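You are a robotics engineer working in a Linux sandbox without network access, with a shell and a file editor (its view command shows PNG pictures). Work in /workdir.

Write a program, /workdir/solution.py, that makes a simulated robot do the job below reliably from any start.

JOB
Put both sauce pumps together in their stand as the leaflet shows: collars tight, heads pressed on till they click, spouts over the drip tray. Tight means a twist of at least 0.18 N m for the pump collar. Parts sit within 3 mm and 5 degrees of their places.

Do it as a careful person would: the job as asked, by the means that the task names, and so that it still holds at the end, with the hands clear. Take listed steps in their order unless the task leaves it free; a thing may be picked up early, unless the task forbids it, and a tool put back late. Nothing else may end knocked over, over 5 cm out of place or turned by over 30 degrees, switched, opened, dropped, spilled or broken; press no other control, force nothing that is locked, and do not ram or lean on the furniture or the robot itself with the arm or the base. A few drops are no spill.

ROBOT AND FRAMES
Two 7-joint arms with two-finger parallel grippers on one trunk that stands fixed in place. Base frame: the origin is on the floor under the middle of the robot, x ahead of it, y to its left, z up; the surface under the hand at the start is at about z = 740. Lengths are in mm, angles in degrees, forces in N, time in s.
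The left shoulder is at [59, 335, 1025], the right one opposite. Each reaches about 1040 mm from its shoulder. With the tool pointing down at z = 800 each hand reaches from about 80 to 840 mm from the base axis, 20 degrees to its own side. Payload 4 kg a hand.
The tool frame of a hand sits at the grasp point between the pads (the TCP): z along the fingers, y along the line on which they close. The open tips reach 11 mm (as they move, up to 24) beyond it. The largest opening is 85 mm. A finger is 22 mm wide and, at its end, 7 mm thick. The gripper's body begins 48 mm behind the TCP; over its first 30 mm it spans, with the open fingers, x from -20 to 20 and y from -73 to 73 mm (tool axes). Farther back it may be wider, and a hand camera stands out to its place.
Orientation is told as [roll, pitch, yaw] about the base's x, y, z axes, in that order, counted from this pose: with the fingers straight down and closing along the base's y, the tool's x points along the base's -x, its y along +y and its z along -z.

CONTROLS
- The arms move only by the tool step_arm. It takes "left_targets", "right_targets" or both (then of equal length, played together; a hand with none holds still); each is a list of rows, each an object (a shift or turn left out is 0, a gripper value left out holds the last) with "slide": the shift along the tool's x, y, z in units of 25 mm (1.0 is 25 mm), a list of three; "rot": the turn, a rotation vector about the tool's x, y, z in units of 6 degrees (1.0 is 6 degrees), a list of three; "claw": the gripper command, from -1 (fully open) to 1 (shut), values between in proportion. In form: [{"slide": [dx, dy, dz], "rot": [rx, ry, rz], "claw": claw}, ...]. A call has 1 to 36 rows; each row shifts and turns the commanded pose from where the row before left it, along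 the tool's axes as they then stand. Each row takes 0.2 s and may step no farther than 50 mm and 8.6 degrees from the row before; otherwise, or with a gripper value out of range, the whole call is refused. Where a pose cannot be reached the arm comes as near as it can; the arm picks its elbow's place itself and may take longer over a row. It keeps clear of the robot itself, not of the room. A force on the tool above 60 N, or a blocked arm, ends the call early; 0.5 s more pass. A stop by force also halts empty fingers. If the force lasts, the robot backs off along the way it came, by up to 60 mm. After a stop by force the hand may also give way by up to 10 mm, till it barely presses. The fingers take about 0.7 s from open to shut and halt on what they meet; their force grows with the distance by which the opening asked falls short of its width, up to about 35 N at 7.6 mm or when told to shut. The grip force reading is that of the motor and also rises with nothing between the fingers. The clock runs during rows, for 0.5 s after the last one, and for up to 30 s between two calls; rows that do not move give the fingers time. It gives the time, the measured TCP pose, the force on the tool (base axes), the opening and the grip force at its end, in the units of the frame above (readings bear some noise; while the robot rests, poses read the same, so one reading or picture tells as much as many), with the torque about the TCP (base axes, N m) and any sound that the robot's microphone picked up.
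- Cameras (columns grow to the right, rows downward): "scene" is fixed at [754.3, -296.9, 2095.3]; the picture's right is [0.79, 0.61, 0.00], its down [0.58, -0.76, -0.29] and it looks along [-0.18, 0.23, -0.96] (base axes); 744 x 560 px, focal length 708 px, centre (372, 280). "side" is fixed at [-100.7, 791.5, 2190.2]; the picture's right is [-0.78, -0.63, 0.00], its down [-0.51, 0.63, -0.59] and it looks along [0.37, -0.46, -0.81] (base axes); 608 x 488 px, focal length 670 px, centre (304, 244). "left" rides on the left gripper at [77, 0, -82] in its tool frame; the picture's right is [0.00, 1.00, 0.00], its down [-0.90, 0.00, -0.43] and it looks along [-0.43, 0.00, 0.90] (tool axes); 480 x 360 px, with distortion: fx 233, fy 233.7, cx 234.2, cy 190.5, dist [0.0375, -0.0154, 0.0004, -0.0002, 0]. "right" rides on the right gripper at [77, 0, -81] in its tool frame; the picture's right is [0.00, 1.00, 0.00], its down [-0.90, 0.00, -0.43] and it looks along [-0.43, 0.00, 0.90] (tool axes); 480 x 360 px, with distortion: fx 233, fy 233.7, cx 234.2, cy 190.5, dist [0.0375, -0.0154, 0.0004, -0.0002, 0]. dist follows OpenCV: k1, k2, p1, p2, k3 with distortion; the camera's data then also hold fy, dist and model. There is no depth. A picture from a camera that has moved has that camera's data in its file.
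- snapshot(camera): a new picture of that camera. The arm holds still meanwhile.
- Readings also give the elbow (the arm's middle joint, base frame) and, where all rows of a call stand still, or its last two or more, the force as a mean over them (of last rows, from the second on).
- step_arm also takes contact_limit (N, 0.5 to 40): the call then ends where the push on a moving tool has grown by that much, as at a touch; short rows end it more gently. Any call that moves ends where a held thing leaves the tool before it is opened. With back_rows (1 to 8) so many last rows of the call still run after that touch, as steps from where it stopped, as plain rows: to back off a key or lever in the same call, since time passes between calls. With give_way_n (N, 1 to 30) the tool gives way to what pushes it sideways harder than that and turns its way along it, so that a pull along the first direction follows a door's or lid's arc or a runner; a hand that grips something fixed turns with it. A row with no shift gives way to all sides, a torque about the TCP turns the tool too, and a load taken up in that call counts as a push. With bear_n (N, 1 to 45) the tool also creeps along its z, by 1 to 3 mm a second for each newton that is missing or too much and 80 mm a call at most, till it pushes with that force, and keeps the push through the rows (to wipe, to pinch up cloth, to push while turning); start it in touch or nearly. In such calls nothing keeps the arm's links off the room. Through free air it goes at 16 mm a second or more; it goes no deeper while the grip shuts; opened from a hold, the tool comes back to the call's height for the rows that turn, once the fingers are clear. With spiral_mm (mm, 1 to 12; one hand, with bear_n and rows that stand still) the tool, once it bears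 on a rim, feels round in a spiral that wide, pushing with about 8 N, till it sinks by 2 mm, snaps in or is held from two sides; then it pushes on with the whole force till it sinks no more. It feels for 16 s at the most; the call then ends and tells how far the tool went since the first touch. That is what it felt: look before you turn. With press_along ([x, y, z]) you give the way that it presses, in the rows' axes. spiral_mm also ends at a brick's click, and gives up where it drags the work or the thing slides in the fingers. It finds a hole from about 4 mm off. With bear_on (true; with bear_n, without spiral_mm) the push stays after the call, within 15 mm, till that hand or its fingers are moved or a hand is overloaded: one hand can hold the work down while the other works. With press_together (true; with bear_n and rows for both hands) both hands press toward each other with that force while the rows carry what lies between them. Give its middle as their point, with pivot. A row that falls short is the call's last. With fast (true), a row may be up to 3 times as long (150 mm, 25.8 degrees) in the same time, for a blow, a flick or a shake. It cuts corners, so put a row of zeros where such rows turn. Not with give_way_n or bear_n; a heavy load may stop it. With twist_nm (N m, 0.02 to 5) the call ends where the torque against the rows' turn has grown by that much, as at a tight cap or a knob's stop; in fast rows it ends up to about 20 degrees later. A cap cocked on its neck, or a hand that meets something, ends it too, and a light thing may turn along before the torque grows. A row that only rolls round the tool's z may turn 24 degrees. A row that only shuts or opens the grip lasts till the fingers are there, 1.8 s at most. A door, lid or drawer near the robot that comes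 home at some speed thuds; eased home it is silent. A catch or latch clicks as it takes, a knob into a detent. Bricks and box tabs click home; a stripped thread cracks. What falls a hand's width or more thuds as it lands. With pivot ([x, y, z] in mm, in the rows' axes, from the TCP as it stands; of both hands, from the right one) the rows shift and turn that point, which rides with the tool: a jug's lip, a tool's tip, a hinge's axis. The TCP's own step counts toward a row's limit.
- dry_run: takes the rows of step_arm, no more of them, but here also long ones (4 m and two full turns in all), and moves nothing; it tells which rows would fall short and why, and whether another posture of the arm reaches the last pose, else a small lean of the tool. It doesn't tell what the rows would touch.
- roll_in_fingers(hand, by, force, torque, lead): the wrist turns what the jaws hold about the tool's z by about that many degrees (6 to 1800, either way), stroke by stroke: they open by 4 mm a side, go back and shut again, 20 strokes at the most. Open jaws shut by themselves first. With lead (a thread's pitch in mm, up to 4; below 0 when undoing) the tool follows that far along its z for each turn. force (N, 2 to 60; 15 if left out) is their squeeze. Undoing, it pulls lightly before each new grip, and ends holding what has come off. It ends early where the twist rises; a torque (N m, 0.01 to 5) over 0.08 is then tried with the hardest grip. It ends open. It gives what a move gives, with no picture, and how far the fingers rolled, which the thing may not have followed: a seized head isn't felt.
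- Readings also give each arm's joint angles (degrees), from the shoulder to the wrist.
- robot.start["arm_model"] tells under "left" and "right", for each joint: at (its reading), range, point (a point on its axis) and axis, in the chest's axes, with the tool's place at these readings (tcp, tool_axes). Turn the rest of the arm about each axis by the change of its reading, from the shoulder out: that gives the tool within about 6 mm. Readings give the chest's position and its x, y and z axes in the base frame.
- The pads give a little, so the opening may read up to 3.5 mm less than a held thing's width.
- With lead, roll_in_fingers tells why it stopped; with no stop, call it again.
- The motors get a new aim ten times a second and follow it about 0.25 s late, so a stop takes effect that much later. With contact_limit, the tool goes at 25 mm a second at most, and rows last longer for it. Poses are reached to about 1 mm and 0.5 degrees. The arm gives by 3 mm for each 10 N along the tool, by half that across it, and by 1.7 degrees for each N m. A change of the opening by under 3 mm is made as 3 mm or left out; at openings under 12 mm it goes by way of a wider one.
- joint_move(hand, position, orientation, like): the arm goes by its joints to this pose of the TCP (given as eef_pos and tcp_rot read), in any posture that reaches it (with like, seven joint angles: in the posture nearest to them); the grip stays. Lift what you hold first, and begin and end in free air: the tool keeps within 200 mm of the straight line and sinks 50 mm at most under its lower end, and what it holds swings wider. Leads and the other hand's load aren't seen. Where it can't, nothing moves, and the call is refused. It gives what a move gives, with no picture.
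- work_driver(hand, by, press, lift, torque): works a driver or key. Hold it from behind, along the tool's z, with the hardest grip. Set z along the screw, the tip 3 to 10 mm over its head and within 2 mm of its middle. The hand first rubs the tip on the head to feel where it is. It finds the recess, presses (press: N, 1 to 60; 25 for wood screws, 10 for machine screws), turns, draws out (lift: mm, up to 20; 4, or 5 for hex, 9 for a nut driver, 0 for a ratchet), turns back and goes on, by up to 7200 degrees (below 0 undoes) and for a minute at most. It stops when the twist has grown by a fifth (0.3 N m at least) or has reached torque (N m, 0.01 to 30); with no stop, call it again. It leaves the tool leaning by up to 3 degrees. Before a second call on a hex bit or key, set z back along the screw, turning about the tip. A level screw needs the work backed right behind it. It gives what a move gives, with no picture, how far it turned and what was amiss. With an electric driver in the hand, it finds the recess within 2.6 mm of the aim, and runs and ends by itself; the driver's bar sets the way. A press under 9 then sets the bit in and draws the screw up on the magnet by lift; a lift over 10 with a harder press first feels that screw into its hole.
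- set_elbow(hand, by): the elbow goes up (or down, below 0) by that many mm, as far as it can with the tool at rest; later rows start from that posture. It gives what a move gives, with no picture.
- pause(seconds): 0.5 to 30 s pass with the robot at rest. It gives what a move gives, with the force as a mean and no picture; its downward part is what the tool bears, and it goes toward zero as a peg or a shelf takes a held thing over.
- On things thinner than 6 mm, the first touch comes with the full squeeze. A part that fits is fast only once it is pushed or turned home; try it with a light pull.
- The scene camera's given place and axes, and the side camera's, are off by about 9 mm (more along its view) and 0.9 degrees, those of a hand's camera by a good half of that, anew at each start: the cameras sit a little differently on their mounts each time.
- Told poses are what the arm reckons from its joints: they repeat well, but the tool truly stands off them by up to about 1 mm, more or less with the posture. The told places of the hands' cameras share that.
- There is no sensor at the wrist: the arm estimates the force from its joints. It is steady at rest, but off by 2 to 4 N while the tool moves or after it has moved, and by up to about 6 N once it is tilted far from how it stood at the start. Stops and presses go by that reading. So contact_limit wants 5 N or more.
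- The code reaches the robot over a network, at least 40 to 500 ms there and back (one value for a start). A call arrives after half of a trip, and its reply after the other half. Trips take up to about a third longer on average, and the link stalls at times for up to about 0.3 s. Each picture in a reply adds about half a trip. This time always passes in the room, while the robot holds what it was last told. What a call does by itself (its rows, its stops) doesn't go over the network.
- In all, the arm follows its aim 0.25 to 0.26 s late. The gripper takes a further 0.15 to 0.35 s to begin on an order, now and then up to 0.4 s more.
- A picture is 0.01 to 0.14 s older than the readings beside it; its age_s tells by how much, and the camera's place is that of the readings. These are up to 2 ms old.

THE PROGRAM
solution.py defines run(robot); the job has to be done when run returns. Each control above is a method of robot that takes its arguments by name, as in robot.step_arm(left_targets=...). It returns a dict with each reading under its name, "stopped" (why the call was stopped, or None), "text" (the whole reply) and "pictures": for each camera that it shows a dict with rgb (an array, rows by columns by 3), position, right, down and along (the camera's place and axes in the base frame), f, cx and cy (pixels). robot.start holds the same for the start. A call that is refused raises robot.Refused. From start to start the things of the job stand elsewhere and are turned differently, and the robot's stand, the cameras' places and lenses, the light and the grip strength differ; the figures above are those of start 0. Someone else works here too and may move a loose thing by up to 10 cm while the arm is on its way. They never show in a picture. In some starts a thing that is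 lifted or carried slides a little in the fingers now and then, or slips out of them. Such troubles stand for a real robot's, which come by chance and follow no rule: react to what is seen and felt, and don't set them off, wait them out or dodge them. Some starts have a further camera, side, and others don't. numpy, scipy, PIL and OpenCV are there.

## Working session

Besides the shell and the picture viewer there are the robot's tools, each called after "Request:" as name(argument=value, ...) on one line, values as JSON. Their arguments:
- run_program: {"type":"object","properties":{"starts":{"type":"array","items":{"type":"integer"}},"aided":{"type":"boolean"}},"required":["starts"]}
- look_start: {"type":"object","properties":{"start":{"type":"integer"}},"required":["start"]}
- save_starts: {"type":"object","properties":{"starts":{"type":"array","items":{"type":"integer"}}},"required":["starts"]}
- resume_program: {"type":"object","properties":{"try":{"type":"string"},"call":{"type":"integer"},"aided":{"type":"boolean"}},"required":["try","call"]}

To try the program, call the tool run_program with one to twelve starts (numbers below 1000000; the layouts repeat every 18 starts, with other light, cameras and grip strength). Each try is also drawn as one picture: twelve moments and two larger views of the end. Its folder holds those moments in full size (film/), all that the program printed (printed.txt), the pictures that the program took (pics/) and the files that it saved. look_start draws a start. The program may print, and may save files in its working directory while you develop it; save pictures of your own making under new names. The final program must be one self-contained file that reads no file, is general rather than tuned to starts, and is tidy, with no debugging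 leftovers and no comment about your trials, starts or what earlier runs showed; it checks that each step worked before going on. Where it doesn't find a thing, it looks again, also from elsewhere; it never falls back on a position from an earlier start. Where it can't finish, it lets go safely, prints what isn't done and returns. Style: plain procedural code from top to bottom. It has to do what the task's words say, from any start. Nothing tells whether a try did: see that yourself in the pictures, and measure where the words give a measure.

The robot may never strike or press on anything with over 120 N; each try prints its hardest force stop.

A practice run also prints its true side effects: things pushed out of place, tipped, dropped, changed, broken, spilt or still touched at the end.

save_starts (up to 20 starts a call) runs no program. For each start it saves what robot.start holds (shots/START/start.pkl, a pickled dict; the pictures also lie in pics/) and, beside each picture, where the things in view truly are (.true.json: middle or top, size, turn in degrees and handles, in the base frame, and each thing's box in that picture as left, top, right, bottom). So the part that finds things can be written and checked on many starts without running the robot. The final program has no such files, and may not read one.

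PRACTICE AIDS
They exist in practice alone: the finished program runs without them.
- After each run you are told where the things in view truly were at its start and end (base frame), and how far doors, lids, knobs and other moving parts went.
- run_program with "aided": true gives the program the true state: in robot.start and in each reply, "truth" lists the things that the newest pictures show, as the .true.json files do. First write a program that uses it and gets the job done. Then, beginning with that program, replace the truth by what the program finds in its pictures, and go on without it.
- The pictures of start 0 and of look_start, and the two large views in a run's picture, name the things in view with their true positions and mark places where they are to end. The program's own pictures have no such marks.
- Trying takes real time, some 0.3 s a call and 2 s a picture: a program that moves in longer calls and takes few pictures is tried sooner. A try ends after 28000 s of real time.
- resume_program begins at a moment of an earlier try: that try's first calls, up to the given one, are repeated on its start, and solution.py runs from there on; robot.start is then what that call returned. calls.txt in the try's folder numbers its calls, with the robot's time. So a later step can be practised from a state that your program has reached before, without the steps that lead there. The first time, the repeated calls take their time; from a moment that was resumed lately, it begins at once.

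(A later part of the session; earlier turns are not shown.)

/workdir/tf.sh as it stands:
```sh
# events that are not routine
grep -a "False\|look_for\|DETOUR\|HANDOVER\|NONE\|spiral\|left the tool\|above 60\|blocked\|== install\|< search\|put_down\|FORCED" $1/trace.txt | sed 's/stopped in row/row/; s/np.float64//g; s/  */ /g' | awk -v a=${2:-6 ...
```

```bash
cd /workdir; cat src/f_plan.py
```

```text
# ---------------------------------------------------------------- room to move

room = dict(clutter=np.zeros((0, 3)), wall=-480.0)
held = {}       # while something is carried: the grip, the part and how it sits in the tool frame
misses = []     # the tool poses at which a grip has failed
hand_models = {}
OPENING = 13    # how much wider than a part the fingers open


def hand_model(width, spare=0):
    """The hand as it closes on something this wide, with its pads short of that by spare."""
    key = round(width), spare
    if key not in hand_models:
        hand_models[key] = shape(gripper(key[0] + spare, min(key[0] + OPENING, 85)), 1000)
    return hand_models[key]


def gap_to(model, T, points):
    """The least distance between a hand at this pose and any of the points, up to 25."""
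    local = apply(inv(T), points)
    local = local[(local[:, 2] < 50) & (abs(local[:, 1]) < 100) & (abs(local[:, 0] - 22) < 103)]
    return min(clearance(model, local).min(), 25) if len(local) else 25


def gap_to_room(model, T):
    return min(gap_to(model, T, room['clutter']), apply(T, model['corners'])[:, 1].min() - room['wall'])


def gap(model, T, points):
    """The least distance between a hand and the points, the room, the table and what lies flat on it."""
    corners = apply(T, model['corners'])
    flat = [clearance(SHAPE[t['kind']], apply(inv(t['T']), corners)).min() for t in things if t['kind'] in FLAT]
    return min([gap_to(model, T, points), gap_to_room(model, T), corners[:, 2].min() - TABLE] + flat)


def obstacles(near, but=None):
    """Points of the things round a place."""
    points = np.vstack([bulk(t) for t in things if t is not but])
    return points[(points[:, 2] > TABLE + 11) & (norm(points[:, :2] - near[:2], axis=1) < 380)]


def travel_level():
    return max([TABLE + 115] + [bulk(t)[:, 2].max() for t in things if t is not held.get('part')]) + 18


def raised(T, points, level):
    """Each pose lifted till all of these points of the tool frame lie over the level."""
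    T = T.copy()
    T[..., 2, 3] = np.maximum(T[..., 2, 3], level - (T[..., 2, :3] @ points.T).min(-1))
    return T


def route(hand, start, goal, model, points, roll=None):
    """Up from the start, over all things and clear of the room, and down to the goal."""
    level = travel_level()
    first, last = raised(start, points, level), raised(goal, points, level)
    way = [first]
    for T in sweep(hand, first, last, roll)[:-1]:
        T = raised(T, points, level)
        for _ in range(12):
            if min(gap_to_room(model, T) - 12, apply(T, points)[:, 1].min() - room['wall'] - 12) > 0:
                break
            T = shift(*10 * unit((np.array([420, 0, 0]) - T[:3, 3]) * [1, 1, 0])) @ T
        way.append(T)
    return way + [last, goal]


def carried(hand):
    """The hand as it is now, and its outermost points together with those of its load."""
    if held.get('hand') != hand:
        model = hand_model(reading[hand + '_width'] - OPENING)
        return model, model['corners']
    model = hand_model(reading[hand + '_width'])
    return model, np.vstack([model['corners'], apply(held['sits'], SHAPE[held['part']['kind']]['bulk'])])


def travel(hand, goal, tries=2):
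    roll = SIDE[hand] * reading[hand + '_joint angles'][6]
    stopped = move(hand, *route(hand, aim[hand], goal, *carried(hand), roll))
    keep_elbow_up(hand)
    if stopped and 'left the tool' not in stopped:
        if not tries:
            raise GiveUp('the %s arm was stopped on its way' % hand)
        move(hand, shift(*unit(np.array([420, 0, 1200]) - aim[hand][:3, 3]) * 50) @ aim[hand])
        travel(hand, goal, tries - 1)


def camera_over(x, y, z, yaw, lean):
    """The tool pose that brings the camera to a point; with a lean of 25 it looks straight down."""
    return shift(x, y, z) @ turn(Z, yaw) @ turn(Y, lean) @ DOWN @ shift(-77, 0, 82)


def park(hand):
    T = camera_over(410, 340 * SIDE[hand], 1110, 180, 0)
    if norm(T - aim[hand]) > 10:
        travel(hand, T)


def take_turn(hand):
    """Clears the table for this hand."""
    park(OTHER[hand])


# ---------------------------------------------------------------- grips

STANDOFF = 55   # how far back along the fingers a grip begins
MEETING_STANDOFF = 90   # the same where one hand takes a part from the other


def grips(kind, point, width, yaws, tilts, depths, extra=0, axis=np.eye(4)):
    """Ways to hold a part, each with the tool's pose in the part's frame.

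    The pads touch at the point, where the part is this wide, one of the depths behind the fingertips.
    The hand is tilted off the z of axis by an angle between the two tilts, and turned about it by one of the yaws.
    """
    found = []
    for yaw, tilt, depth in itertools.product(yaws, range(-165, 181, 15), depths):
        T = shift(*point) @ axis @ turn(Z, yaw) @ turn(Y, tilt) @ DOWN @ shift(z=depth - fingertip(width))
        if tilts[0] <= abs(tilt) <= tilts[1] and gap_to(hand_model(width, 4), T, SHAPE[kind]['bulk']) > 1.2:
            found.append(dict(T=T, width=width, point=np.array(point, float),
                              price=min(angle(abs(T[:3, 2]), Z) / 20, 3) + depths[0] - depth + extra))
    return found


# The grips with which a part is set into its place, and further ones for taking it up when it has fallen over.
JAR_GRIPS = grips('strawberry jar', (0, 0, 67), 54, [90], (0, 60), [12]) + \
    grips('strawberry jar', (0, 0, 67), 74, [0], (0, 60), [12], 2)
GRIPS = {
    'strawberry jar': JAR_GRIPS,
    'chocolate jar': JAR_GRIPS,
    'lid': grips('lid', (0, 0, 19), 32, range(0, 180, 15), (0, 30), [8, 5]),
    'barrel': grips('barrel', (0, 0, 89), 29.5, [0], (0, 75), [8, 5]),
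    'ball': [g for x in (0, 6, -6) for g in grips('ball', (x, 0, 0), 14, [0], (0, 0), [4.5, 3], abs(x) / 3)],
    'plunger': grips('plunger', (0, 0, 83), 11, [0], (0, 90), [10, 6]),
    'collar': grips('collar', (0, 0, 17), 42, [0], (0, 60), [9, 6]),
    'head': grips('head', (0, 0, 24), 33.5, range(0, 360, 15), (0, 45), [11, 7]),
    'tray': grips('tray', (64, 0, 16.5), 41, [0, 180], (45, 60), [4]) +
    [g for x in (0, 45) for g in grips('tray', (x, 0, 12), 41, [0], (0, 15), [6])],
}
JAR_RESCUES = grips('strawberry jar', (0, 0, 12), 54, [90], (120, 180), [12])
RESCUES = {
    'strawberry jar': JAR_RESCUES,
    'chocolate jar': JAR_RESCUES,
    'lid': grips('lid', (0, 0, 7), 58, [90], (150, 180), [6]),
    'barrel': grips('barrel', (0, 0, 40), 22, [0], (60, 120), [7], 2) + grips('barrel', (0, 0, 12), 22, [0], (120, 180), [8]),
    'ball': [],
    'plunger': grips('plunger', (0, 0, 40), 11.5, [0], (60, 120), [5], 2),
    'collar': grips('collar', (0, 0, 9), 42, [0], (120, 180), [9]),
    'head': grips('head', (0, 0, 7), 23.4, range(0, 360, 30), (150, 180), [6]) +
    grips('head', (0, -40, 16), 7.6, range(0, 360, 20), (90, 90), [5], 2, turn(X, 90)),
    'tray': grips('tray', (-20, 0, 6), 41, [0], (150, 180), [6]),
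}


def symmetries(kind):
    """The turns that leave a part as it is."""
    tilts = (0, -15, 15, -30, 30) if kind == 'ball' else (0,)
    return np.array([turn(Z, a) @ turn(Y, tilt) for a in range(0, 360, KINDS[kind][1] or 15) for tilt in tilts])


def holds(part, pose, choices, seated=False):
    """For each of the numbered grips, the ways to hold the part at this pose, on the table or in its place.

    Each way has the tool's pose, the poses in which the hand comes and goes over all things, empty and loaded,
    and the poses close to things that it passes. They are sorted by their strain.
    """
    found, level, kind = {}, travel_level(), part['kind']
    turns, centre = symmetries(kind), middle(body(kind, pose))
    points = obstacles(centre, part)
    for number, grip in choices.items():
        hand, model = grip['hand'], hand_model(grip['width'])
        load = np.vstack([model['corners'], apply(inv(grip['T']), SHAPE[kind]['corners'])])
        T = pose @ turns @ grip['T']
        back, waiting = T @ shift(z=-STANDOFF), T.copy()
        close = [T, shift(z=45) @ T]
        if seated:
            waiting[:, :3, 3] -= 45 * pose[:3, 1] if kind == 'tray' else 40 * unit(T[:, :3, 0] * [1, 1, 0])
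            close = [T] + [shift(z=z) @ P for P in (back, waiting) for z in (15, 60, 105) if kind == 'tray']
        clear = [raised(back, model['corners'], level), raised(waiting, load, level), raised(T, load, level)]
        cost = strain(hand, np.array([T] + clear)).max(0) + 2 * (1 + T[:, 2, 2]) + grip['price'] / 2
        cost += 2 * sum((norm(T[:, :3, 3] - miss[:3, 3], axis=1) < 20) & (abs(T[:, :3, 1] @ miss[:3, 1]) > 0.9) for miss in misses)
        cost[T[:, 2, 2] > (0.1 if seated else -0.4)] = np.inf
        ways = [dict(strain=cost[i], kind=kind, grip=grip, model=model, points=points, pose=pose @ turns[i], symmetry=turns[i],
                     tool=T[i], empty=clear[0][i], loaded=clear[1][i], close=[P[i] for P in close], clear=[P[i] for P in clear])
                for i in np.argsort(cost) if cost[i] < np.inf]
        if ways:
            found[number] = ways
    return found


def crowding(way):
    """The price of how near the hand comes to things on this way."""
    least = 25
    for T in way['close']:
        least = min(least, gap(way['model'], T, way['points']))
        if least < 0.5:
            return np.inf
    least = min([least] + [gap_to_room(way['model'], T) - 4 for T in way['clear']])
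    return 12 * np.exp(-least / 3) if least >= 0.5 else np.inf


def cheapest(ways):
    best = dict(price=np.inf)
    for way in ways:
        if way['strain'] >= best['price'] - 0.3:
            break
        if 'price' not in way:
            way['price'] = way['strain'] + crowding(way)
        best = min(best, way, key=lambda w: w['price'])
    return best


def joined(part, starts, ends, count):
    """The cheapest plans that take a part from one pose to another with one grip."""
    plans = []
    for least, choice in sorted((starts[c][0]['strain'] + ends[c][0]['strain'], c) for c in starts if c in ends):
        if len(plans) >= count and least >= plans[count - 1]['price']:
            break
        start = cheapest(starts[choice])
        end = cheapest(ends[choice]) if start['price'] < np.inf else start
        if end['price'] < np.inf:
            plans.append(dict(price=start['price'] + end['price'], part=part, start=start, end=end))
            plans.sort(key=lambda plan: plan['price'])
    return plans


def feasible(plan):
    """Asks the robot whether the arm can go the whole way of a plan."""
    a, b = plan['start'], plan['end']
    hand = a['grip']['hand']
    take_turn(hand)
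    there = sweep(hand, aim[hand], a['empty'], SIDE[hand] * reading[hand + '_joint angles'][6])
    across = sweep(hand, a['loaded'], b['loaded'])
    return in_reach(hand, there[::1 + len(there) // 12] + [a['empty'], a['tool'], a['loaded']] +
                    across[::1 + len(across) // 12] + [b['loaded'], b['tool'], b['empty']])


def free_places(part):
    """Poses in which the part would stand level and apart from all else, in no particular order."""
    kind = part['kind']
    standing = np.vstack([bulk(t) for t in things if t is not part])
    standing = cKDTree(np.vstack([standing[standing[:, 2] > TABLE + 12], bulk(things[0]), room['clutter']])[:, :2])
    for x, y, yaw in np.random.default_rng(0).permutation(lattice(range(340, 661, 40), range(-340, 341, 40), range(0, 360, 20))):
        pose = shift(x, y, TABLE) @ turn(Z, yaw) @ resting(kind, (0, 0)) @ shift(z=2 * (kind == 'ball'))
        points = apply(pose, SHAPE[kind]['inside'])
        under = ground(np.vstack([points + offset for offset in lattice((-7, 7), (-7, 7), [0])]))
        if points[:, 0].min() > room['near'] + 15 and standing.query(points[:, :2])[0].min() > 25 and np.ptp(under) == 0:
            yield shift(z=under[0] - TABLE) @ pose


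def usable(options):
    """The grips that have a free way."""
    return {number: ways[0]['grip'] for number, ways in options.items() if cheapest(ways)['price'] < np.inf}


def detours(part, starts, ends):
    """Plans that lay a part down where it can be taken anew for the goal."""
    takes, gives = usable(starts), usable(ends)
    plans = []
    for pose in itertools.islice(free_places(part), 400 * bool(takes and gives)):
        second = joined(part, holds(part, pose, gives), ends, 1)
        first = joined(part, starts, holds(part, pose, takes), 1) if second else []
        plans += [dict(plan, price=plan['price'] + second[0]['price'], detour=True) for plan in first[:1]]
        if len(plans) > 20:
            break
    return plans


def meeting(start, grip, poses):
    """Of these poses of the hand that holds a part, the best at which the other hand can take it with a grip."""
    giver, best = start['grip']['hand'], dict(price=np.inf)
    models = start['model'], hand_model(grip['width'])
    for symmetry in symmetries(start['kind'])[::1 if KINDS[start['kind']][1] else 2]:
        across = inv(start['grip']['T']) @ symmetry @ grip['T']
        taking = poses @ across
        cost = strain(giver, poses) + strain(OTHER[giver], np.array([taking, taking @ shift(z=-MEETING_STANDOFF)])).max(0)
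        if across[2, 2] < -0.3 and cost.min() < best['price'] - 0.5 and gap_to(models[0], inv(across), models[1]['bulk']) > 5:
            for i in np.argsort(cost)[:12]:
                both = (models[0], poses[i]), (models[1], taking[i] @ shift(z=-MEETING_STANDOFF))
                if cost[i] < best['price'] and all(
                        gap_to_room(model, T) > 15 and apply(T, model['corners'])[:, 2].min() > TABLE + 190 for model, T in both):
                    best = dict(price=cost[i], symmetry=symmetry, grip=dict(grip, hand=OTHER[giver]),
                                tool=poses[i], loaded=poses[i], empty=poses[i])
    return dict(best, price=best['price'] + grip['price'])


def handovers(part, starts, ends):
    """Plans that turn a part over by passing it to the other hand, in the air."""
    plans = []
    for start in sorted((cheapest(ways) for ways in starts.values()), key=lambda way: way['price'])[:6]:
        if start['price'] < np.inf:
            hand = start['grip']['hand']
            poses = np.array([pose_with_roll(hand, np.array([540, 60, 1050]), unit(np.array([x, -SIDE[hand], z])), roll)
                              for x, z, roll in lattice((-0.3, 0, 0.3, 0.7), (-0.7, -0.3, 0, 0.2), range(-135, 136, 15))])
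            end = min((meeting(start, grip, poses) for grip in GRIPS[part['kind']] if grip['price'] < 2.5),
                      key=lambda way: way['price'])
            plans.append(dict(price=start['price'] + end['price'], part=part, start=start, end=end, handover=True))
    return [plan for plan in plans if plan['price'] < np.inf]


def make_plan(parts, goal):
    """The best way to bring one of the parts to the goal, or else to where it can be taken anew for that."""
    kind = parts[0]['kind']
    firm = dict(enumerate(dict(grip, hand=hand) for hand in HANDS for grip in GRIPS[kind]))
    every = dict(enumerate([*firm.values()] + [dict(grip, hand=hand) for hand in HANDS for grip in RESCUES[kind]]))
    options = [(part, holds(part, part['T'], {n: g for n, g in every.items() if SIDE[g['hand']] * middle(part)[1] > -110}),
                holds(part, goal, firm, True)) for part in parts]
    for planner in (lambda *option: joined(*option, 8), detours, handovers):
        for plan in sorted([plan for option in options for plan in planner(*option)], key=lambda plan: plan['price']):
            if feasible(plan):
                return plan
    return None
```

```bash
cd /workdir; cat src/g_job.py
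```

```text
# ---------------------------------------------------------------- looking

STEPS = ('jar', 'lid', 'barrel', 'ball', 'plunger', 'collar', 'head')      # for each pump; the tray comes last
NEEDED = ['left mat', 'right mat', 'strawberry jar', 'chocolate jar', 'tray'] + \
         [kind for kind in ('lid', 'head', 'collar', 'barrel', 'plunger', 'ball') for _ in range(2)]
pumps = [dict(sauce='strawberry'), dict(sauce='chocolate')]     # each gains the parts that are in their places
dropped = []    # the parts that have fallen from the fingers


def look(hand):
    if held.get('hand') == hand:
        held['part']['T'] = tool(hand) @ held['sits']
    view = make_view(robot.snapshot(camera=hand)['pictures'][hand], hand, tool(hand), reading[hand + '_width'])
    if hand not in wood:
        balance_white(view)
    return view


def look_from(hand, T):
    travel(hand, raised(T, carried(hand)[1], travel_level()))
    return look(hand)


def forget(thing):
    things[:] = [t for t in things if t is not thing]


def find_stand(hand):
    for x, z in ((540, 1100), (440, 1100), (620, 1080)):
        view = look_from(hand, camera_over(x, 10 * SIDE[hand], z, 180, 20))
        tries = guesses('stand', (0, 0), paint_volume([view], 'pale', 10), 8)
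        support, T = max([spot(body('stand', on_table(t['T'])), view) for t in tries] + [(0, None)], key=lambda s: s[0])
        if support > 0.5:
            ray = T[:3, 3] - camera(view)[:3, 3]
            return dict(body('stand', on_table(shift(*ray * (TABLE - T[2, 3]) / ray[2]) @ T)), placed=True)
    raise GiveUp('the stand was not found')


def calibrate_cameras():
    """Finds the stand and, on it, how the hand cameras sit on their mounts."""
    take_turn('left')
    stand = find_stand('left')
    things.append(stand)
    views = []
    for hand in HANDS:
        take_turn(hand)
        s = SIDE[hand]
        views.append(look_from(hand, camera_over(540, 10 * s, 1100, 180, 20)))
        for roll, z in ((-110 * s, 930), (0, 900), (110 * s, 930)):
            views.append(look_from(hand, pose_with_roll(hand, np.r_[stand['T'][:2, 3], z], -Z, roll) @ shift(-20)))
    for view in views:
        view['support'], T = spot(stand, view)
        view['own'] = inv(camera(view)) @ stand['T'] @ inv(T) @ camera(view)
    views = [v for v in views if v['support'] > 0.45]
    if any(sum(v['hand'] == hand for v in views) < 2 for hand in HANDS):
        raise GiveUp('the stand was not seen well enough to set the cameras')
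    calibrate(views, stand)
    stand['T'] = on_table(stand['T'])
    aim.update({hand: bias[hand] @ aim[hand] for hand in HANDS})
    return stand


def survey(hand, again):
    """Pictures of this hand's side of the table; each time again from somewhat other places."""
    take_turn(hand)
    set_fingers(hand, 85)
    s = SIDE[hand]
    dx, dy = [(0, 0), (-45, -50), (35, -30)][again % 3]
    return [look_from(hand, camera_over(x + dx, (y + dy) * s, z, yaw, lean)) for x, y, z, yaw, lean in (
        (520, 30, 1080, 180, 20), (600, 170, 1040, 180, 25), (600, 320, 1040, 180, 25), (580, 300, 1040, -90 * s, 22),
        (420, 300, 1040, -90 * s, 22), (340, 250, 1040, 180, 10), (430, 160, 1040, 180, 18))]


def map_room(views):
    """Notes the wall at the table's right edge and what else stands on the table."""
    near, right, left = table_edges(views)
    top = np.zeros_like(paint_volume(views[:1], 'any', 1)[0], np.uint8)
    top[near + 3:, right + 3:left - 2] = 1
    clutter = clutter_map(views)
    room['near'], room['wall'] = CORNER[0] + CELL * near, CORNER[1] + CELL * right - 6
    room['open'] = cv2.dilate(top, disc(15)) * (1 - clutter * top)
    inward = CELL * cv2.distanceTransform(clutter * top, cv2.DIST_L2, 3)[::2, ::2]
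    room['clutter'] = np.array([CORNER + [2 * CELL * i, 2 * CELL * j, z] for i, j in np.argwhere((inward > 0) & (inward < 90))
                                for z in 30 + 4 * inward[i, j] - np.array([0, 15, 30])]).reshape(-1, 3)


def refit(thing, views, reach=5, but=None):
    """Fits a thing near where it is thought to be. False if the views show that place without it, None if they hide it."""
    views = showing(views, thing)
    near = [t for t in neighbours(thing, 260) if t is not but]
    seen = sum(len(visible_edges(v, thing, near)[0]) for v in views)
    if seen < 12 or seen < 0.3 * sum(len(visible_edges(v, thing)[0]) for v in views) and not thing.get('placed'):
        return None
    shifts = lattice(np.linspace(-reach, reach, 11), np.linspace(-reach, reach, 11), [0])
    scores = edge_scores(thing, views, shifts, near) - 0.05 * norm(shifts, axis=1) / reach
    found = body(thing['kind'], shift(*shifts[scores.argmax()]) @ thing['T'])
    if thing.get('placed'):
        support = fit(found, views, BLURS, FLUSH, near, thing['T'])
    else:
        support = fit_loose(found, views, (2, 2, 1.5, 2, 2, 2), near)
    thing['score'] = support + 0.3 * colour_match(found, views)
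    if thing['score'] < (0.33 if thing.get('placed') else 0.42):
        return False
    thing['T'] = found['T']
    return True


def missing():
    kinds = list(NEEDED)
    for thing in things[1:]:
        kinds.remove(thing['kind'])
    return kinds


def find_missing(views, least):
    """Adds the parts that these views show with at least this score and that aren't known yet."""
    volumes = {}
    for kind in missing():
        paint = KINDS[kind][0]
        if paint not in volumes:
            volumes[paint] = (paint_volume(views, paint) - paint_volume(backdrop, paint)).clip(0) * room['open']
        found = search(kind, volumes[paint], views, 0.9 if dropped else 0.6)
        if found['score'] > least:
            things.append(found)


def first_survey():
    """Maps the table and finds the parts, from further places too while some are missing."""
    views = []
    for again, least in enumerate((0.57, 0.5, 0.45)):
        if missing():
            views += survey('right', again) + survey('left', again)
            map_room(views)
            find_missing(views, least)
            map_room(views)
    if missing():
        raise GiveUp('not found: ' + ', '.join(missing()))
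    parts = np.vstack([apply(t['T'], SHAPE[t['kind']]['corners']) for t in things if t['kind'] not in FLAT])
    backdrop.extend(leave_out(view, parts) for view in views[:14])


def look_for(kind, hand, rounds=3):
    """Looks over the table, this hand's side first, till no part of this kind is missing."""
    for again, least in enumerate((0.55, 0.5, 0.45)[:rounds]):
        views = []
        for side in (hand, OTHER[hand]):
            if kind in missing():
                views += survey(side, again)
                for thing in things[:]:
                    if not thing.get('placed') and thing['kind'] not in FLAT and refit(thing, views) is False:
                        forget(thing)
                find_missing(views, least + 0.07 * (side == hand))


# ---------------------------------------------------------------- handling

def let_go(hand, width, back=STANDOFF):
    if held.get('hand') == hand:
        held.clear()
    set_fingers(hand, min(width + OPENING, 85))
    move(hand, aim[hand] @ shift(z=-back))


def holding():
    return reading[held['hand'] + '_width'] > 3.5


def grasp(part, grip):
    """Goes onto a part along the fingers and shuts them; tells whether it is in the hand."""
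    hand, target = grip['hand'], part['T'] @ grip['T']
    move(hand, target @ shift(z=-30), target, contact_limit=7)
    if norm(tool(hand)[:3, 3] - target[:3, 3]) < 3 and abs(set_fingers(hand, 0) - grip['width']) < 3.5:
        held.update(grip, part=part, sits=inv(tool(hand)) @ part['T'])
        held['sits'][1, 3] -= apply(held['sits'], grip['point'])[1]
        return True
    misses.append(target)
    let_go(hand, grip['width'])
    return False


def pick(part, way):
    """Takes a part after two last looks; whatever has moved meanwhile is forgotten. Tells whether it is in the hand."""
    grip = way['grip']
    hand, part['T'] = grip['hand'], way['pose']
    take_turn(hand)
    set_fingers(hand, min(grip['width'] + OPENING, 85))
    travel(hand, way['empty'])
    views = []
    for nearer in (False, True):
        if nearer:
            move(hand, part['T'] @ grip['T'] @ shift(z=-STANDOFF + 15))
        views.append(look(hand))
        near = [t for t in neighbours(part, 130) if not t.get('placed') and t['kind'] not in FLAT]
        gone = [t for t in [part] + near if refit(t if t is part else dict(t), views[-1:], but=t) is False]
        for thing in gone:
            forget(thing)
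        if gone:
            return False
    refit(part, views, reach=1)
    if not grasp(part, grip):
        forget(part)
        return False
    move(hand, shift(z=30) @ aim[hand], step=15)
    return True


def fit_in_hand(view):
    """Measures how the part sits in the fingers; the farther it seems to have slid, the clearer that has to show."""
    part, T = held['part'], view['tool']
    touch = T @ shift(*apply(held['sits'], held['point']))
    shifts = lattice(np.arange(-8, 8.1), [0], np.arange(-8, 13))
    slid = []
    for tilt in (0, -4, 4, -8, 8, -14, 14, -22, 22, -32, 32) if part['kind'] != 'ball' else (0,):
        swung = body(part['kind'], touch @ turn(Y, tilt) @ inv(touch) @ T @ held['sits'])
        doubts = 0.01 * norm(shifts, axis=1) + 0.003 * abs(tilt)
        scores = edge_scores(swung, [view], shifts @ T[:3, :3].T, most=120) - doubts
        i = scores.argmax()
        slid.append((scores[i], shift(*T[:3, :3] @ shifts[i]) @ swung['T'], 0.02 + 0.6 * doubts[i] + 0.15 * (part['kind'] == 'tray')))
    tries = [(T @ held['sits'], (0.6, 0.3, 0.3, 0.5, 1, 2), 0)]
    tries += [(pose, (1, 0.3, 1, 0.5, 2, 2), doubt) for _, pose, doubt in sorted(slid, key=lambda s: -s[0])[:4]]
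    usual = len(visible_edges(view, part)[0])
    best = dict(score=0.25)
    for pose, slack, doubt in tries:
        found = body(part['kind'], pose)
        support = fit(found, [view], (2, 2, 1.5, 1.5, 1, 1, 1), slack, about=touch)
        found['score'] = 0.25 + (support - 0.25) * min(found['edges'] / max(usual, 1), 1) - doubt
        best = max(best, found, key=lambda t: t['score'])
    part['score'] = best['score']
    if 'T' in best:
        part['T'], held['sits'] = best['T'], inv(T) @ best['T']


def way_from_here(pose, seated=False):
    """The cheapest way to bring the part to a pose with the grip that the hand now has on it."""
    grip = dict(held, T=inv(held['sits']))
    return cheapest(holds(held['part'], pose, {0: grip}, seated).get(0, []))


def put_down(way=None):
    """Lays the part in the hand down and lets go: the given way, else on a free place, else where it came from."""
    hand, part = held['hand'], held['part']
    if holding() and not way:
        ways = [way_from_here(pose) for pose in itertools.islice(free_places(part), 60)]
        way = min(ways + [dict(part['taken'], price=1000)], key=lambda way: way['price'])
    if holding():
        travel(hand, way['loaded'])
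    if holding():
        fit_in_hand(look(hand))
        T = way['pose'] @ inv(held['sits'])
        move(hand, shift(z=40) @ T, shift(z=-6) @ T, step=20, contact_limit=6)
    if holding():
        part['T'] = way['pose']
    else:
        dropped.append(part['kind'])
        forget(part)
    let_go(hand, held['width'])


def hand_over(way):
    """Passes the part to the other hand, if that gets hold of it."""
    giver, width, part, grip = held['hand'], held['width'], held['part'], way['grip']
    travel(giver, way['tool'])
    if holding():
        fit_in_hand(look(giver))
        part['T'] = part['T'] @ way['symmetry']
        set_fingers(grip['hand'], min(grip['width'] + OPENING, 85))
        travel(grip['hand'], part['T'] @ grip['T'] @ shift(z=-MEETING_STANDOFF))
    if holding() and grasp(part, grip):
        let_go(giver, width, MEETING_STANDOFF)
    take_turn(held['hand'])


# ---------------------------------------------------------------- fitting parts together

# For each kind: what it goes into, the mouth of that, how far under the mouth its foot ends up,
# how far over that place it is let go, and by how much it may stop short of that and still be in.
SEATS = {
    'strawberry jar': ('stand', (-POCKET_X, POCKET_Y, 45), 36.7, 0, 12),
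    'chocolate jar': ('stand', (POCKET_X, POCKET_Y, 45), 36.7, 0, 12),
    'lid': ('jar', (0, 0, 78), 6, 0, 2.7),
    'barrel': ('lid', (0, 0, 24), 85, 9, 12),
    'ball': ('barrel', (0, 0, 93), 83, 90, 3),
    'plunger': ('barrel', (0, 0, 93), 62, 0, 15),
    'collar': ('lid', (0, 0, 24), 11.4, 6, 8),
    'head': ('plunger', (0, 0, 102), 11, 4.5, 3.2),
    'tray': ('stand', (0, TRAY_Y, 12.2), 3.9, 0, 2.2),
}


def seat(kind, pump):
    """The pose of a part in its place."""
    into, mouth, depth = SEATS[kind][:3]
    facing = pump['jar' if kind == 'lid' else 'stand']['T'][:3, 0]
    return frame(unit(facing * [1, 1, 0]), Z, apply(pump[into]['T'], np.array(mouth, float)) - depth * Z)


def touch_up(thing, view):
    """Corrects the place of a seated part by a new view, if that shows it clearly and close to where it was."""
    found = dict(thing)
    if refit(found, [view], 2, but=thing) and found['score'] > 0.45:
        change = motion(inv(thing['T']) @ found['T'])
        thing['T'] = thing['T'] @ nudge(change * (0.7 if norm(change[:3]) < 2.5 else 0.3))


def press(hand, **options):
    call('step_arm', **{hand + '_targets': [{}] * 8}, press_along=(-tool(hand)[2, :3]).tolist(), **options)
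    aim[hand] = tool(hand)


def clicked(since):
    return any('snap' in text or 'click' in text for text in replies[since:])


def insert(way, pump):
    """Sets the part in the hand into its place; tells whether it got there."""
    hand, kind = held['hand'], held['part']['kind']
    into, _, depth, early, leeway = SEATS[kind]
    over, since = 67 if kind == 'collar' else max(depth + 7, early + 5), len(replies)

    def tool_at(height):
        place = seat(kind, pump)
        if kind == 'collar' and height > 22:
            place[:2, 3] = pump['plunger']['T'][:2, 3]
        return shift(z=height) @ place @ way['symmetry'] @ inv(held['sits'])

    def arrived():
        return holding() and tool(hand)[2, 3] - tool_at(early)[2, 3] < leeway

    travel(hand, way['loaded'])
    if not holding():
        return False
    view = look(hand)
    fit_in_hand(view)
    for name in [into] + ['plunger'] * (kind == 'collar'):
        touch_up(pump[name], view)
    if angle(tool_at(0)[:3, 2], way['tool'][:3, 2]) > 8:
        way = way_from_here(shift(z=early) @ seat(kind, pump), True)
        return way['price'] < np.inf and insert(way, pump)
    entry = raised(tool_at(over), carried(hand)[1], travel_level())
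    if kind == 'tray':
        entry = shift(*-45 * seat(kind, pump)[:3, 1]) @ tool_at(over + 6)
    move(hand, entry)
    for attempt in range(4):
        if holding():
            move(hand, tool_at(over))
        if not holding():
            return False
        fit_in_hand(look(hand))
        heights = [over - 2] + [24, 20] * (kind == 'collar') + [early if kind in ('ball', 'barrel') else early - min(leeway, 7)]
        move(hand, *map(tool_at, heights), step=10, contact_limit=6)
        if attempt and holding() and not arrived():
            press(hand, bear_n=10, spiral_mm=3 + attempt)
        for force in (18, 24, 30):
            if kind == 'head' and arrived() and not clicked(since):
                press(hand, bear_n=force)
        if arrived() and (kind != 'head' or clicked(since)):
            return True
    if holding():
        move(hand, tool_at(over), entry)
    return False


def come_over(point, opening, across=Z):
    """Brings the better hand to just over a point, fingers straight down and closing across a direction.

    Returns the hand and its pose at the point.
    """
    choices = [(strain(hand, T) + norm(T - aim[hand]) / 100 + 2 * norm(T[:3, :3] - aim[hand][:3, :3]), hand, T) for hand in HANDS
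               for T in (pose_with_roll(hand, point, -Z, roll) for roll in range(-60, 61, 15)) if abs(T[:3, 1] @ across) < 0.5]
    _, hand, T = min(choices, key=lambda c: c[0])
    take_turn(hand)
    set_fingers(hand, opening)
    travel(hand, shift(z=35) @ T)
    return hand, T


def holds_twist(hand):
    """Turns on in small steps with the hardest grip; tells whether the twist grew to 0.3 N m."""
    twists = [reading[hand + '_torque'][2]]
    while len(twists) < 10 and twists[-1] < min(twists) + 0.3:
        call('step_arm', **{hand + '_targets': [{'rot': [0, 0, 0.25]}] * 2 + [{}]})
        twists.append(reading[hand + '_torque'][2])
    return twists[-1] >= min(twists) + 0.3


def tighten(pump):
    """Screws the collar down; returns the hand that did so and whether the collar came tight."""
    hand, T = come_over(seat('collar', pump)[:3, 3] + (14 + fingertip(42)) * Z, 42 + OPENING)
    tight = False
    for lower in (0, 4, 4, 4):
        if not tight:
            set_fingers(hand, 42 + OPENING)
            move(hand, shift(z=-lower) @ T, contact_limit=7)
            call('roll_in_fingers', hand=hand, by=900, force=15, torque=0.3, lead=3)
            tight = 'rose' in reading['text'] and set_fingers(hand, 0) > 38 and holds_twist(hand)
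            aim[hand] = tool(hand)
    let_go(hand, 42)
    return hand, tight


def unscrew(pump):
    """Backs off a collar that has jammed short of its place."""
    hand, T = come_over(seat('collar', pump)[:3, 3] + (18 + fingertip(42)) * Z, 42 + OPENING)
    move(hand, T, contact_limit=7)
    call('roll_in_fingers', hand=hand, by=-720, force=40, lead=-3)
    aim[hand] = tool(hand)
    let_go(hand, 42)


def level(pump):
    """Presses a head square with the flat of the shut fingertips; returns the hand that did so."""
    hand, T = come_over(seat('head', pump)[:3, 3] + (26.3 + fingertip(0)) * Z, 0)
    move(hand, shift(z=10) @ T, T, step=10, contact_limit=6)
    press(hand, bear_n=14)
    let_go(hand, 40, 30)
    return hand


def ball_inside(hand, ball, pump):
    """Looks down the barrel for the ball's colour; where that is too dark to tell, whether the ball lies elsewhere."""
    T = pose_with_roll(hand, aim[hand][:3, 3], -Z, wrist_roll(hand, aim[hand]))
    view = look_from(hand, shift(*pump['barrel']['T'][:2, 3] - (T @ mount[hand])[:2, 3]) @ T)
    ball.update(T=seat('ball', pump), placed=True)
    if paint_share([view], 'blue', surroundings(ball)[0], np.zeros((1, 3))).mean() > 0.08:
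        return True
    forget(ball)
    look_for('ball', hand, rounds=1)
    if 'ball' not in missing():
        return False
    things.append(ball)
    return True


def in_place(hand, part, pump):
    """Looks whether a part sits in its place, from other sides too if it seems not to; if not, it is loose where it was seen."""
    kind, views = part['kind'], [look(hand)]
    home = seat(kind, pump)
    for roll in (None, -70, 70):
        if roll:
            views.append(look_from(hand, pose_with_roll(hand, home[:3, 3], -Z, roll) @ shift(-20)))
        part.update(T=home, placed=True, score=0)
        seen = refit(part, views, 3)
        tries = [body(kind, shift(z=z) @ home) for z in (0, 5)]
        for thing in tries:
            thing['score'] = fit(thing, views, BLURS, (3, 3, 3, 4, 4, 4), neighbours(part, 200)) + 0.3 * colour_match(thing, views)
        free = max(tries, key=lambda t: t['score'])
        if free['score'] < part['score'] + 0.1:
            free = part
        off = motion(inv(home) @ free['T'])
        if seen and norm(off[:3]) < 3 and norm(off[3:6 if KINDS[kind][1] else 5]) < 4:
            return True
    part.update(T=free['T'], score=free['score'], placed=False)
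    return False


def finish(hand, part, pump):
    """Fastens a part that has been set in, where it needs that, and checks it; tells whether it is done."""
    kind, fast = part['kind'], False
    if kind == 'ball':
        return ball_inside(hand, part, pump)
    if kind == 'collar':
        hand, fast = tighten(pump)
    if kind == 'head':
        hand, fast = level(pump), True
    if in_place(hand, part, pump):
        if kind == 'collar' and not fast:
            raise GiveUp('a collar did not come tight')
    elif kind == 'collar' and part['score'] > 0.55 and 3 < (part['T'] - seat(kind, pump))[2, 3] < 10:
        unscrew(pump)
    elif fast:
        part.update(T=seat(kind, pump), placed=True)
    elif part['score'] < 0.42:
        forget(part)
    return part['placed']


def install(kind, pump):
    """Brings a part of this kind to its place in a pump, trying again till it is there."""
    hand = 'left'
    for _ in range(12):
        for lost in sorted(set(missing())):
            look_for(lost, hand)
        parts = [t for t in things if t['kind'] == kind and not t.get('placed')]
        plan = make_plan(parts, shift(z=SEATS[kind][3]) @ seat(kind, pump)) if parts else None
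        if plan is None:
            raise GiveUp('the %s was not found, or no way to bring it to its place' % kind)
        hand, part = plan['start']['grip']['hand'], plan['part']
        part['taken'] = plan['start']
        if not pick(part, plan['start']):
            continue
        if plan.get('handover'):
            hand_over(plan['end'])
            put_down()
        elif plan.get('detour'):
            put_down(plan['end'])
        elif holding() and insert(plan['end'], pump):
            part['T'] = tool(hand) @ held['sits']
            let_go(hand, held['width'])
            if finish(hand, part, pump):
                pump[kind.split()[-1]] = part
                return
        else:
            put_down()
    raise GiveUp('the %s would not go into its place' % kind)


def aim_spout(pump):
    """Measures where a spout points, and turns the head till that is over the tray."""
    home, head = seat('head', pump), pump['head']
    point = home[:3, 3] + (19 + fingertip(33.5)) * Z
    for _ in range(3):
        hand, T = come_over(point, 33.5 + OPENING, head['T'][:3, 1])
        views, near = [look(hand)], neighbours(head, 200)
        tries = [body('head', home @ turn(Z, yaw)) for yaw in range(-60, 61, 2)]
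        scores = [edge_scores(t, views, lattice((-1, 0, 1), (-1, 0, 1), [0]), near, 200).max() for t in tries]
        found = tries[np.argmax(scores - 0.001 * abs(np.arange(-60, 61, 2)))]
        fit(found, views, BLURS, FLUSH, near)
        head['T'], yaw = found['T'], motion(inv(home) @ found['T'])[5]
        if abs(yaw) < 3:
            return
        if abs(T[:3, 1] @ head['T'][:3, 1]) < 0.7:
            if not move(hand, T, contact_limit=7) and set_fingers(hand, 0) > 30:
                move(hand, T @ turn(Z, yaw), twist_nm=0.5)
            let_go(hand, 33.5, 35)
    raise GiveUp('a spout does not point over the tray')


def prepare():
    for hand in HANDS:
        keep_elbow_up(hand)
    stand = calibrate_cameras()
    first_survey()
    for pump in pumps:
        pump['stand'] = stand


def assemble():
    for pump in pumps:
        install(pump['sauce'] + ' jar', pump)
    farther_first = sorted(pumps, key=lambda pump: -pump['jar']['T'][0, 3])
    for kind in STEPS[1:]:
        for pump in farther_first:
            install(kind, pump)
    install('tray', pumps[0])
    for pump in pumps:
        aim_spout(pump)


def withdraw():
    """Lays down what is still in a hand and brings both hands clear."""
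    if held:
        put_down()
    for hand in sorted(HANDS, key=lambda hand: abs(aim[hand][1, 3])):
        park(hand)


def run(the_robot):
    global robot
    robot = the_robot
    reading.update(robot.start)
    aim.update({hand: tool(hand) for hand in HANDS})
    try:
        prepare()
        assemble()
        print('Both pumps are put together.')
    except (GiveUp, robot.Refused) as reason:
        left = ['%s of the %s pump' % (kind, pump['sauce']) for kind in STEPS for pump in pumps if kind not in pump]
        print('Stopped: %s. Not in place: %s.' % (reason, ', '.join(left + ['drip tray'] * ('tray' not in pumps[0])) or 'a spout'))
    try:
        withdraw()
    except (GiveUp, robot.Refused) as reason:
        print('The hands are not clear: %s.' % reason)
```

```bash
cd /workdir; cat dev.py; cat res.py; cat off.py; cat tg.sh; ls runs | tail -20; du -sh runs
```

```text
# ======== development wrapper
import pickle, time as _time, os as _os, json as _json, traceback as _tb
np.set_printoptions(suppress=True, linewidth=200, precision=1)
_run = run
LOG = []
INHAND = []
_TR = open('trace.txt', 'w')
_S = dict(depth=0, pics=0, truth=[], base=0, resumed=False)
_KIND = {'pump stand':'stand','jar lid':'lid','pump barrel':'barrel','valve ball':'ball','pump plunger':'plunger','pump collar':'collar','pump head':'head','drip tray':'tray','strawberry jar':'strawberry jar','chocolate jar':'chocolate jar'}
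_MID = {'stand':(0,0,22.5),'lid':(0,0,12),'barrel':(0,0,46.5),'ball':(0,0,0),'plunger':(0,0,51),'collar':(0,0,13.3),'head':(0,-36,13.3),'tray':(0,0,9.5),'strawberry jar':(0,0,39),'chocolate jar':(0,0,39)}
def _n(): return len(LOG) - 1 + _S['base']
def tr(*a, out=False):
    s = '%4d p%-3d %6.1f ' % (_n(), _S['pics'], reading.get('time', 0)) + '  ' * _S['depth'] + ' '.join(str(x) for x in a)
    _TR.write(s + '\n'); _TR.flush()
    if out: print(s)
def _d(t):
    if t is None or 'T' not in t: return str(t)
    k = t['kind']; c = apply(t['T'], np.array(_MID.get(k, (0, 0, 0)), float))
    yaw = np.degrees(np.arctan2(t['T'][1, 0], t['T'][0, 0]))
    s = '%s %s yaw %.0f tilt %.1f sc %.2f' % (k, c, yaw, angle(t['T'][:3, 2], Z), t.get('score', 0))
    c2 = [q for q in _S['truth'] if _KIND.get(q['name']) == k]
    if c2:
        q = min(c2, key=lambda q: norm(np.array(q['centre']) - c))
        s += ' | err %s tyaw %s ttilt %s' % (c - q['centre'], q.get('yaw'), q.get('tilt'))
    return s
def _forced(rb, kw):
    h = held['hand']; rows = kw.get(h + '_targets')
    if not rows or len(rows) < 6: return rb.step_arm(**kw)
    k = int(_S['rng'].integers(1, min(len(rows) - 2, 11))); _S['drop'] = False
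    r = rb.step_arm(**{h + '_targets': rows[:k] + [dict(rows[k], claw=-1.0)] + rows[k + 1:k + 3]})
    r = dict(r, **rb.step_arm(**{h + '_targets': [{'claw': 1.0}, {}]})); r['stopped'] = 'FORCED: the held thing left the tool'
    return r
_pk = pick
def pick(part, way):
    r = _pk(part, way)
    if r and _os.path.exists('/workdir/force.json') and _S.get('fresh'):
        _S['fresh'] = False
        _S['drop'] = _S['rng'].random() < _json.load(open('/workdir/force.json')).get(part['kind'].split()[-1], 0)
    return r
def _wrap(rb):
    class W:
        start = rb.start
        Refused = rb.Refused
        def __getattr__(self, name):
            def f(**kw):
                r = _forced(rb, kw) if name == 'step_arm' and _S.get('drop') and held else getattr(rb, name)(**kw)
                LOG.append((name, kw, {k: ({c: {a: b for a, b in p.items() if a != 'rgb'} for c, p in v.items()} if k == 'pictures' else v) for k, v in r.items()}))
                if name == 'snapshot':
                    _S['pics'] += 1
                    _S['truth'] = r.get('truth', [])
                txt = r.get('text', '')
                heard = [l for l in txt.split('\n') if 'heard' in l]
                if r.get('stopped') or heard or name in ('roll_in_fingers', 'set_elbow') or 'bear_n' in kw:
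                    h = kw.get('hand') or ('left' if 'left_targets' in kw else 'right')
                    tr('!', name, h, {k: v for k, v in kw.items() if 'targets' not in k and k not in ('hand', 'press_along')}, str(r.get('stopped'))[:90], heard, r.get(h + '_eef_pos'), 'F', r.get(h + '_contact_force'), 'w', r.get(h + '_width'))
                return r
            return f
    return W()
def _trace(name, before=None, after=None):
    g = globals(); f = g[name]
    def w(*a, **k):
        if before: tr('>', name, before(*a, **k))
        _S['depth'] += 1; c = _time.process_time()
        try: r = f(*a, **k)
        finally: _S['depth'] -= 1
        if after: tr('<', name, after(r, *a, **k), '' if _time.process_time() - c < 2 else 'cpu %.0f' % (_time.process_time() - c))
        return r
    g[name] = w
def _plan(p):
    if not p: return 'NONE'
    g = p['start']['grip']
    return '%s price %.1f tilt %.0f w %.0f %s at %s' % (g['hand'], p['price'], angle(g['T'][:3, 2], -Z), g['width'], 'DETOUR' if p.get('detour') else 'HANDOVER' if p.get('handover') else '', middle(p['part']))
_trace('refit', None, lambda r, t, *a, **k: '%s %s' % (r, _d(t)))
_trace('search', None, lambda r, *a: _d(r))
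_trace('make_plan', None, lambda r, *a: _plan(r))
_f0 = fit_in_hand
def fit_in_hand(*a, **k):
    h0 = held['sits'].copy(); r = _f0(*a, **k); c = SHAPE[held['part']['kind']]['middle']
    INHAND.append((_S['pics'], held['part']['kind'], h0, held['point'], held['sits'].copy()))
    tr('in hand', 'moved(tool)', apply(held['sits'], c) - apply(h0, c), motion(held['sits'] @ inv(h0))[3:], 'w', reading[held['hand'] + '_width'], _d(held['part']))
    return r
for _name in ('pick', 'insert', 'tighten', 'put_down', 'ball_inside', 'in_place'):
    _trace(_name, lambda *a, **k: '', lambda r, *a, **k: str(r) + ' w %s %s' % (reading['left_width'], reading['right_width']))
_trace('aim_spout', None, lambda r, p: _d(p['head']))
_trace('unscrew', lambda *a: '')
_trace('look_for', lambda *a, **k: 'missing %s' % missing(), lambda r, *a, **k: 'missing %s' % missing())
_trace('hand_over', lambda *a: '', lambda r, *a: str(held.get('hand')))
_trace('calibrate_cameras', None, lambda r: _d(r) + ' ' + str([mount[h][:3, 3] for h in HANDS] + [bias[h][:3, 3] for h in HANDS]))
_STATE = ('things', 'room', 'mount', 'bias', 'wood', 'aim', 'held', 'pumps', 'backdrop', 'dropped')
_install = install
def install(kind, pump):
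    if _S['resumed'] and kind.split()[-1] in pump: return
    pickle.dump({k: globals()[k] for k in _STATE if k != 'backdrop'}, open('state%d.pkl' % _n(), 'wb'))
    if not _os.path.exists('backdrop.pkl'): pickle.dump([{k: v[k] for k in ('hand', 'K', 'own', 'tool', 'paints')} for v in backdrop], open('backdrop.pkl', 'wb'))
    tr('== install', kind)
    n, t = _n(), reading['time']; _S['fresh'] = True
    _install(kind, pump)
    _S['sum'] = _S.get('sum', '') + ' %s:%d' % (kind[:3], reading['time'] - t)
def run(rb):
    global prepare
    t0 = _time.time(); _S['rng'] = np.random.default_rng(int(abs(sum(rb.start['left_eef_pos']) + sum(rb.start['right_eef_pos'])) * 10) + int(np.asarray(rb.start['pictures']['scene']['rgb']).sum() % 9973) if 'scene' in rb.start.get('pictures', {}) else 1)
    LOG.append(('start', {}, {k: v for k, v in rb.start.items() if k != 'pictures'}))
    if rb.start['time'] > 1 and _os.path.exists('/workdir/resume.json'):
        d, n, _ = min(_json.load(open('/workdir/resume.json')), key=lambda e: abs(e[2] - rb.start['time']))
        st = pickle.load(open('%s/state%d.pkl' % (d, n), 'rb'))
        st['backdrop'] = pickle.load(open(d + '/backdrop.pkl', 'rb'))
        _S['base'], _S['resumed'] = n, True
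        def prepare():
            globals().update(st)
            for p, s in zip(pumps, ('strawberry', 'chocolate')): p['sauce'] = s
    try:
        _run(_wrap(rb))
    except Exception:
        tr(_tb.format_exc()); raise
    finally:
        pickle.dump(LOG, open('log.pkl', 'wb')); pickle.dump(INHAND, open('inhand.pkl', 'wb'))
        print(_S.get('sum', ''), '| real', round(_time.time() - t0), 'cpu', round(_time.process_time()), 'calls', len(LOG))
# res.py kind index run...: writes resume.json for the index-th install of kind in these runs
import sys,json,glob,re
kind,idx=sys.argv[1],int(sys.argv[2]); out=[]
for r in sys.argv[3:]:
    d=glob.glob('/workdir/runs/'+r)[0]
    l=[x.split() for x in open(d+'/trace.txt',errors='ignore') if '== install' in x and kind in x][idx]
    out.append([d,int(l[0]),float(l[2])]); print(d,l[0],l[2])
json.dump(out,open('/workdir/resume.json','w'))
# offline helpers: load program pieces and recorded runs
import glob,pickle,json,time,sys,os
src=''.join(open(f).read()+'\n' for f in sorted(glob.glob('/workdir/src/*.py')))
open('/workdir/prog.py','w').write(src)
import prog as P
from prog import *
from mont import mont,gam
KIND={'pump stand':'stand','jar lid':'lid','pump barrel':'barrel','valve ball':'ball','pump plunger':'plunger','pump collar':'collar','pump head':'head','drip tray':'tray','strawberry jar':'strawberry jar','chocolate jar':'chocolate jar'}
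MID={'stand':(0,0,22.5),'lid':(0,0,12),'barrel':(0,0,46.5),'ball':(0,0,0),'plunger':(0,0,51),'collar':(0,0,13.3),'head':(0,-36,13.3),'tray':(0,0,9.5),'strawberry jar':(0,0,39),'chocolate jar':(0,0,39)}
def rundir(s): return sorted(glob.glob(f'/workdir/runs/*_start{s}'))[-1]
def load_run(d,only=None,make=True):
    L=pickle.load(open(d+'/log.pkl','rb')); files=[f for f in sorted(glob.glob(d+'/pics/*.png')) if not os.path.basename(f).startswith('000')]
    views=[];i=0;truth={}
    for n,k,r in L:
        if n=='snapshot':
            f=files[i]; i+=1; h=k['camera']
            if h in HANDS and (only is None or only(i-1)):
                p=dict(r['pictures'][h]); p['rgb']=cv2.imread(f)[:,:,::-1].copy()
                v=make_view(p,h,P.tool(h),P.reading[h+'_width']); v['file']=f; v['truth']=r.get('truth'); views.append(v)
        elif n!='dry_run': P.reading.update(r)
        for t in r.get('truth',[]):
            if t['name'] in KIND: truth[(t['name'],t['centre'][1]>0 and 'stand' not in t['name'])]=t
    return views,list(truth.values())
def truth_body(t):
    k=KIND[t['name']]; b=body(k,shift(*t['centre'])@turn(Z,t['yaw'])@shift(*(-np.array(MID[k])))); b['truth']=t
    if k=='stand': b['T'][2,3]=740
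    return b
def draw(view,things,scale=2,g=.6,others=()):
    im=cv2.resize(gam(view['rgb'][:,:,::-1],g),None,fx=scale,fy=scale,interpolation=cv2.INTER_CUBIC)
    for t in things:
        _,uv,_=visible_edges(view,t,others)
        for u,v in (uv+.5)*scale-.5: cv2.circle(im,(int(u*8),int(v*8)),5,(0,255,0),-1,cv2.LINE_AA,3)
    return im
def crop(view,thing,size=240,scale=3,others=(),g=.6,things=None):
    im=draw(view,things or [thing],scale,g,others); c=project(view,apply(inv(camera(view))@thing['T'],SHAPE[thing['kind']]['inside'].mean(0)))
    return cv2.getRectSubPix(im,(size,size),tuple(float(x) for x in c*scale))
np.set_printoptions(suppress=True,linewidth=200,precision=2)
def pic(d,n):
    """view of the n-th picture (1-based, as pN in trace) with the mounts of that run"""
    st=pickle.load(open(sorted(glob.glob(d+'/state*.pkl'))[0],'rb')); mount.update(st['mount']); bias.update(st['bias']); wood.update(st['wood'])
    return load_run(d,lambda i:i==n-1)[0][0]
def zoom(v,point,size=300,scale=3,g=.5,things=()):
    im=draw(v,things,scale,g); c=project(v,apply(inv(camera(v)),np.array(point,float)))
    return cv2.getRectSubPix(im,(size,size) if np.isscalar(size) else size,tuple(float(x) for x in c*scale))
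# compact list of non-routine events
./tf.sh $1 ${2:-60} ${3:-9999} 400 | grep -v "< insert False\|< look_for missing \[\]\|'score': 0, 'edges'\|< pick False" | sed 's/ p[0-9]* [0-9.]* / /; s/! step_arm \([a-z]*\) {} FORCED: the held thing left the tool/FORCED \1/; s/ F \[.*//; s/< //; s/ cpu.*//; s/ w [0-9.]* [0-9.]* *$//; s/\([0-9]\)\.[0-9]\([] ,]\)/\1\2/g; s/{.bear_n.: 10.*/spiral/' | cut -c1-125
021_start114
022_start118
022_start120
022_start121
022_start122
022_start123
022_start124
022_start125
022_start127
022_start128
023_start114
024_start200
024_start201
024_start202
024_start203
024_start204
024_start205
024_start206
024_start207
024_start208
3.2G	runs
```

```bash
cd /workdir; df -h /workdir | tail -1; for s in 200 207 208; do echo == $s; ./tg.sh 024_start$s; done 2>&1 | head -150
```

```text
/dev/vda        252G  4.9G   77G   6% /
== 200
grep: 024_start200/trace.txt: No such file or directory
== 207
grep: 024_start207/trace.txt: No such file or directory
== 208
grep: 024_start208/trace.txt: No such file or directory
```

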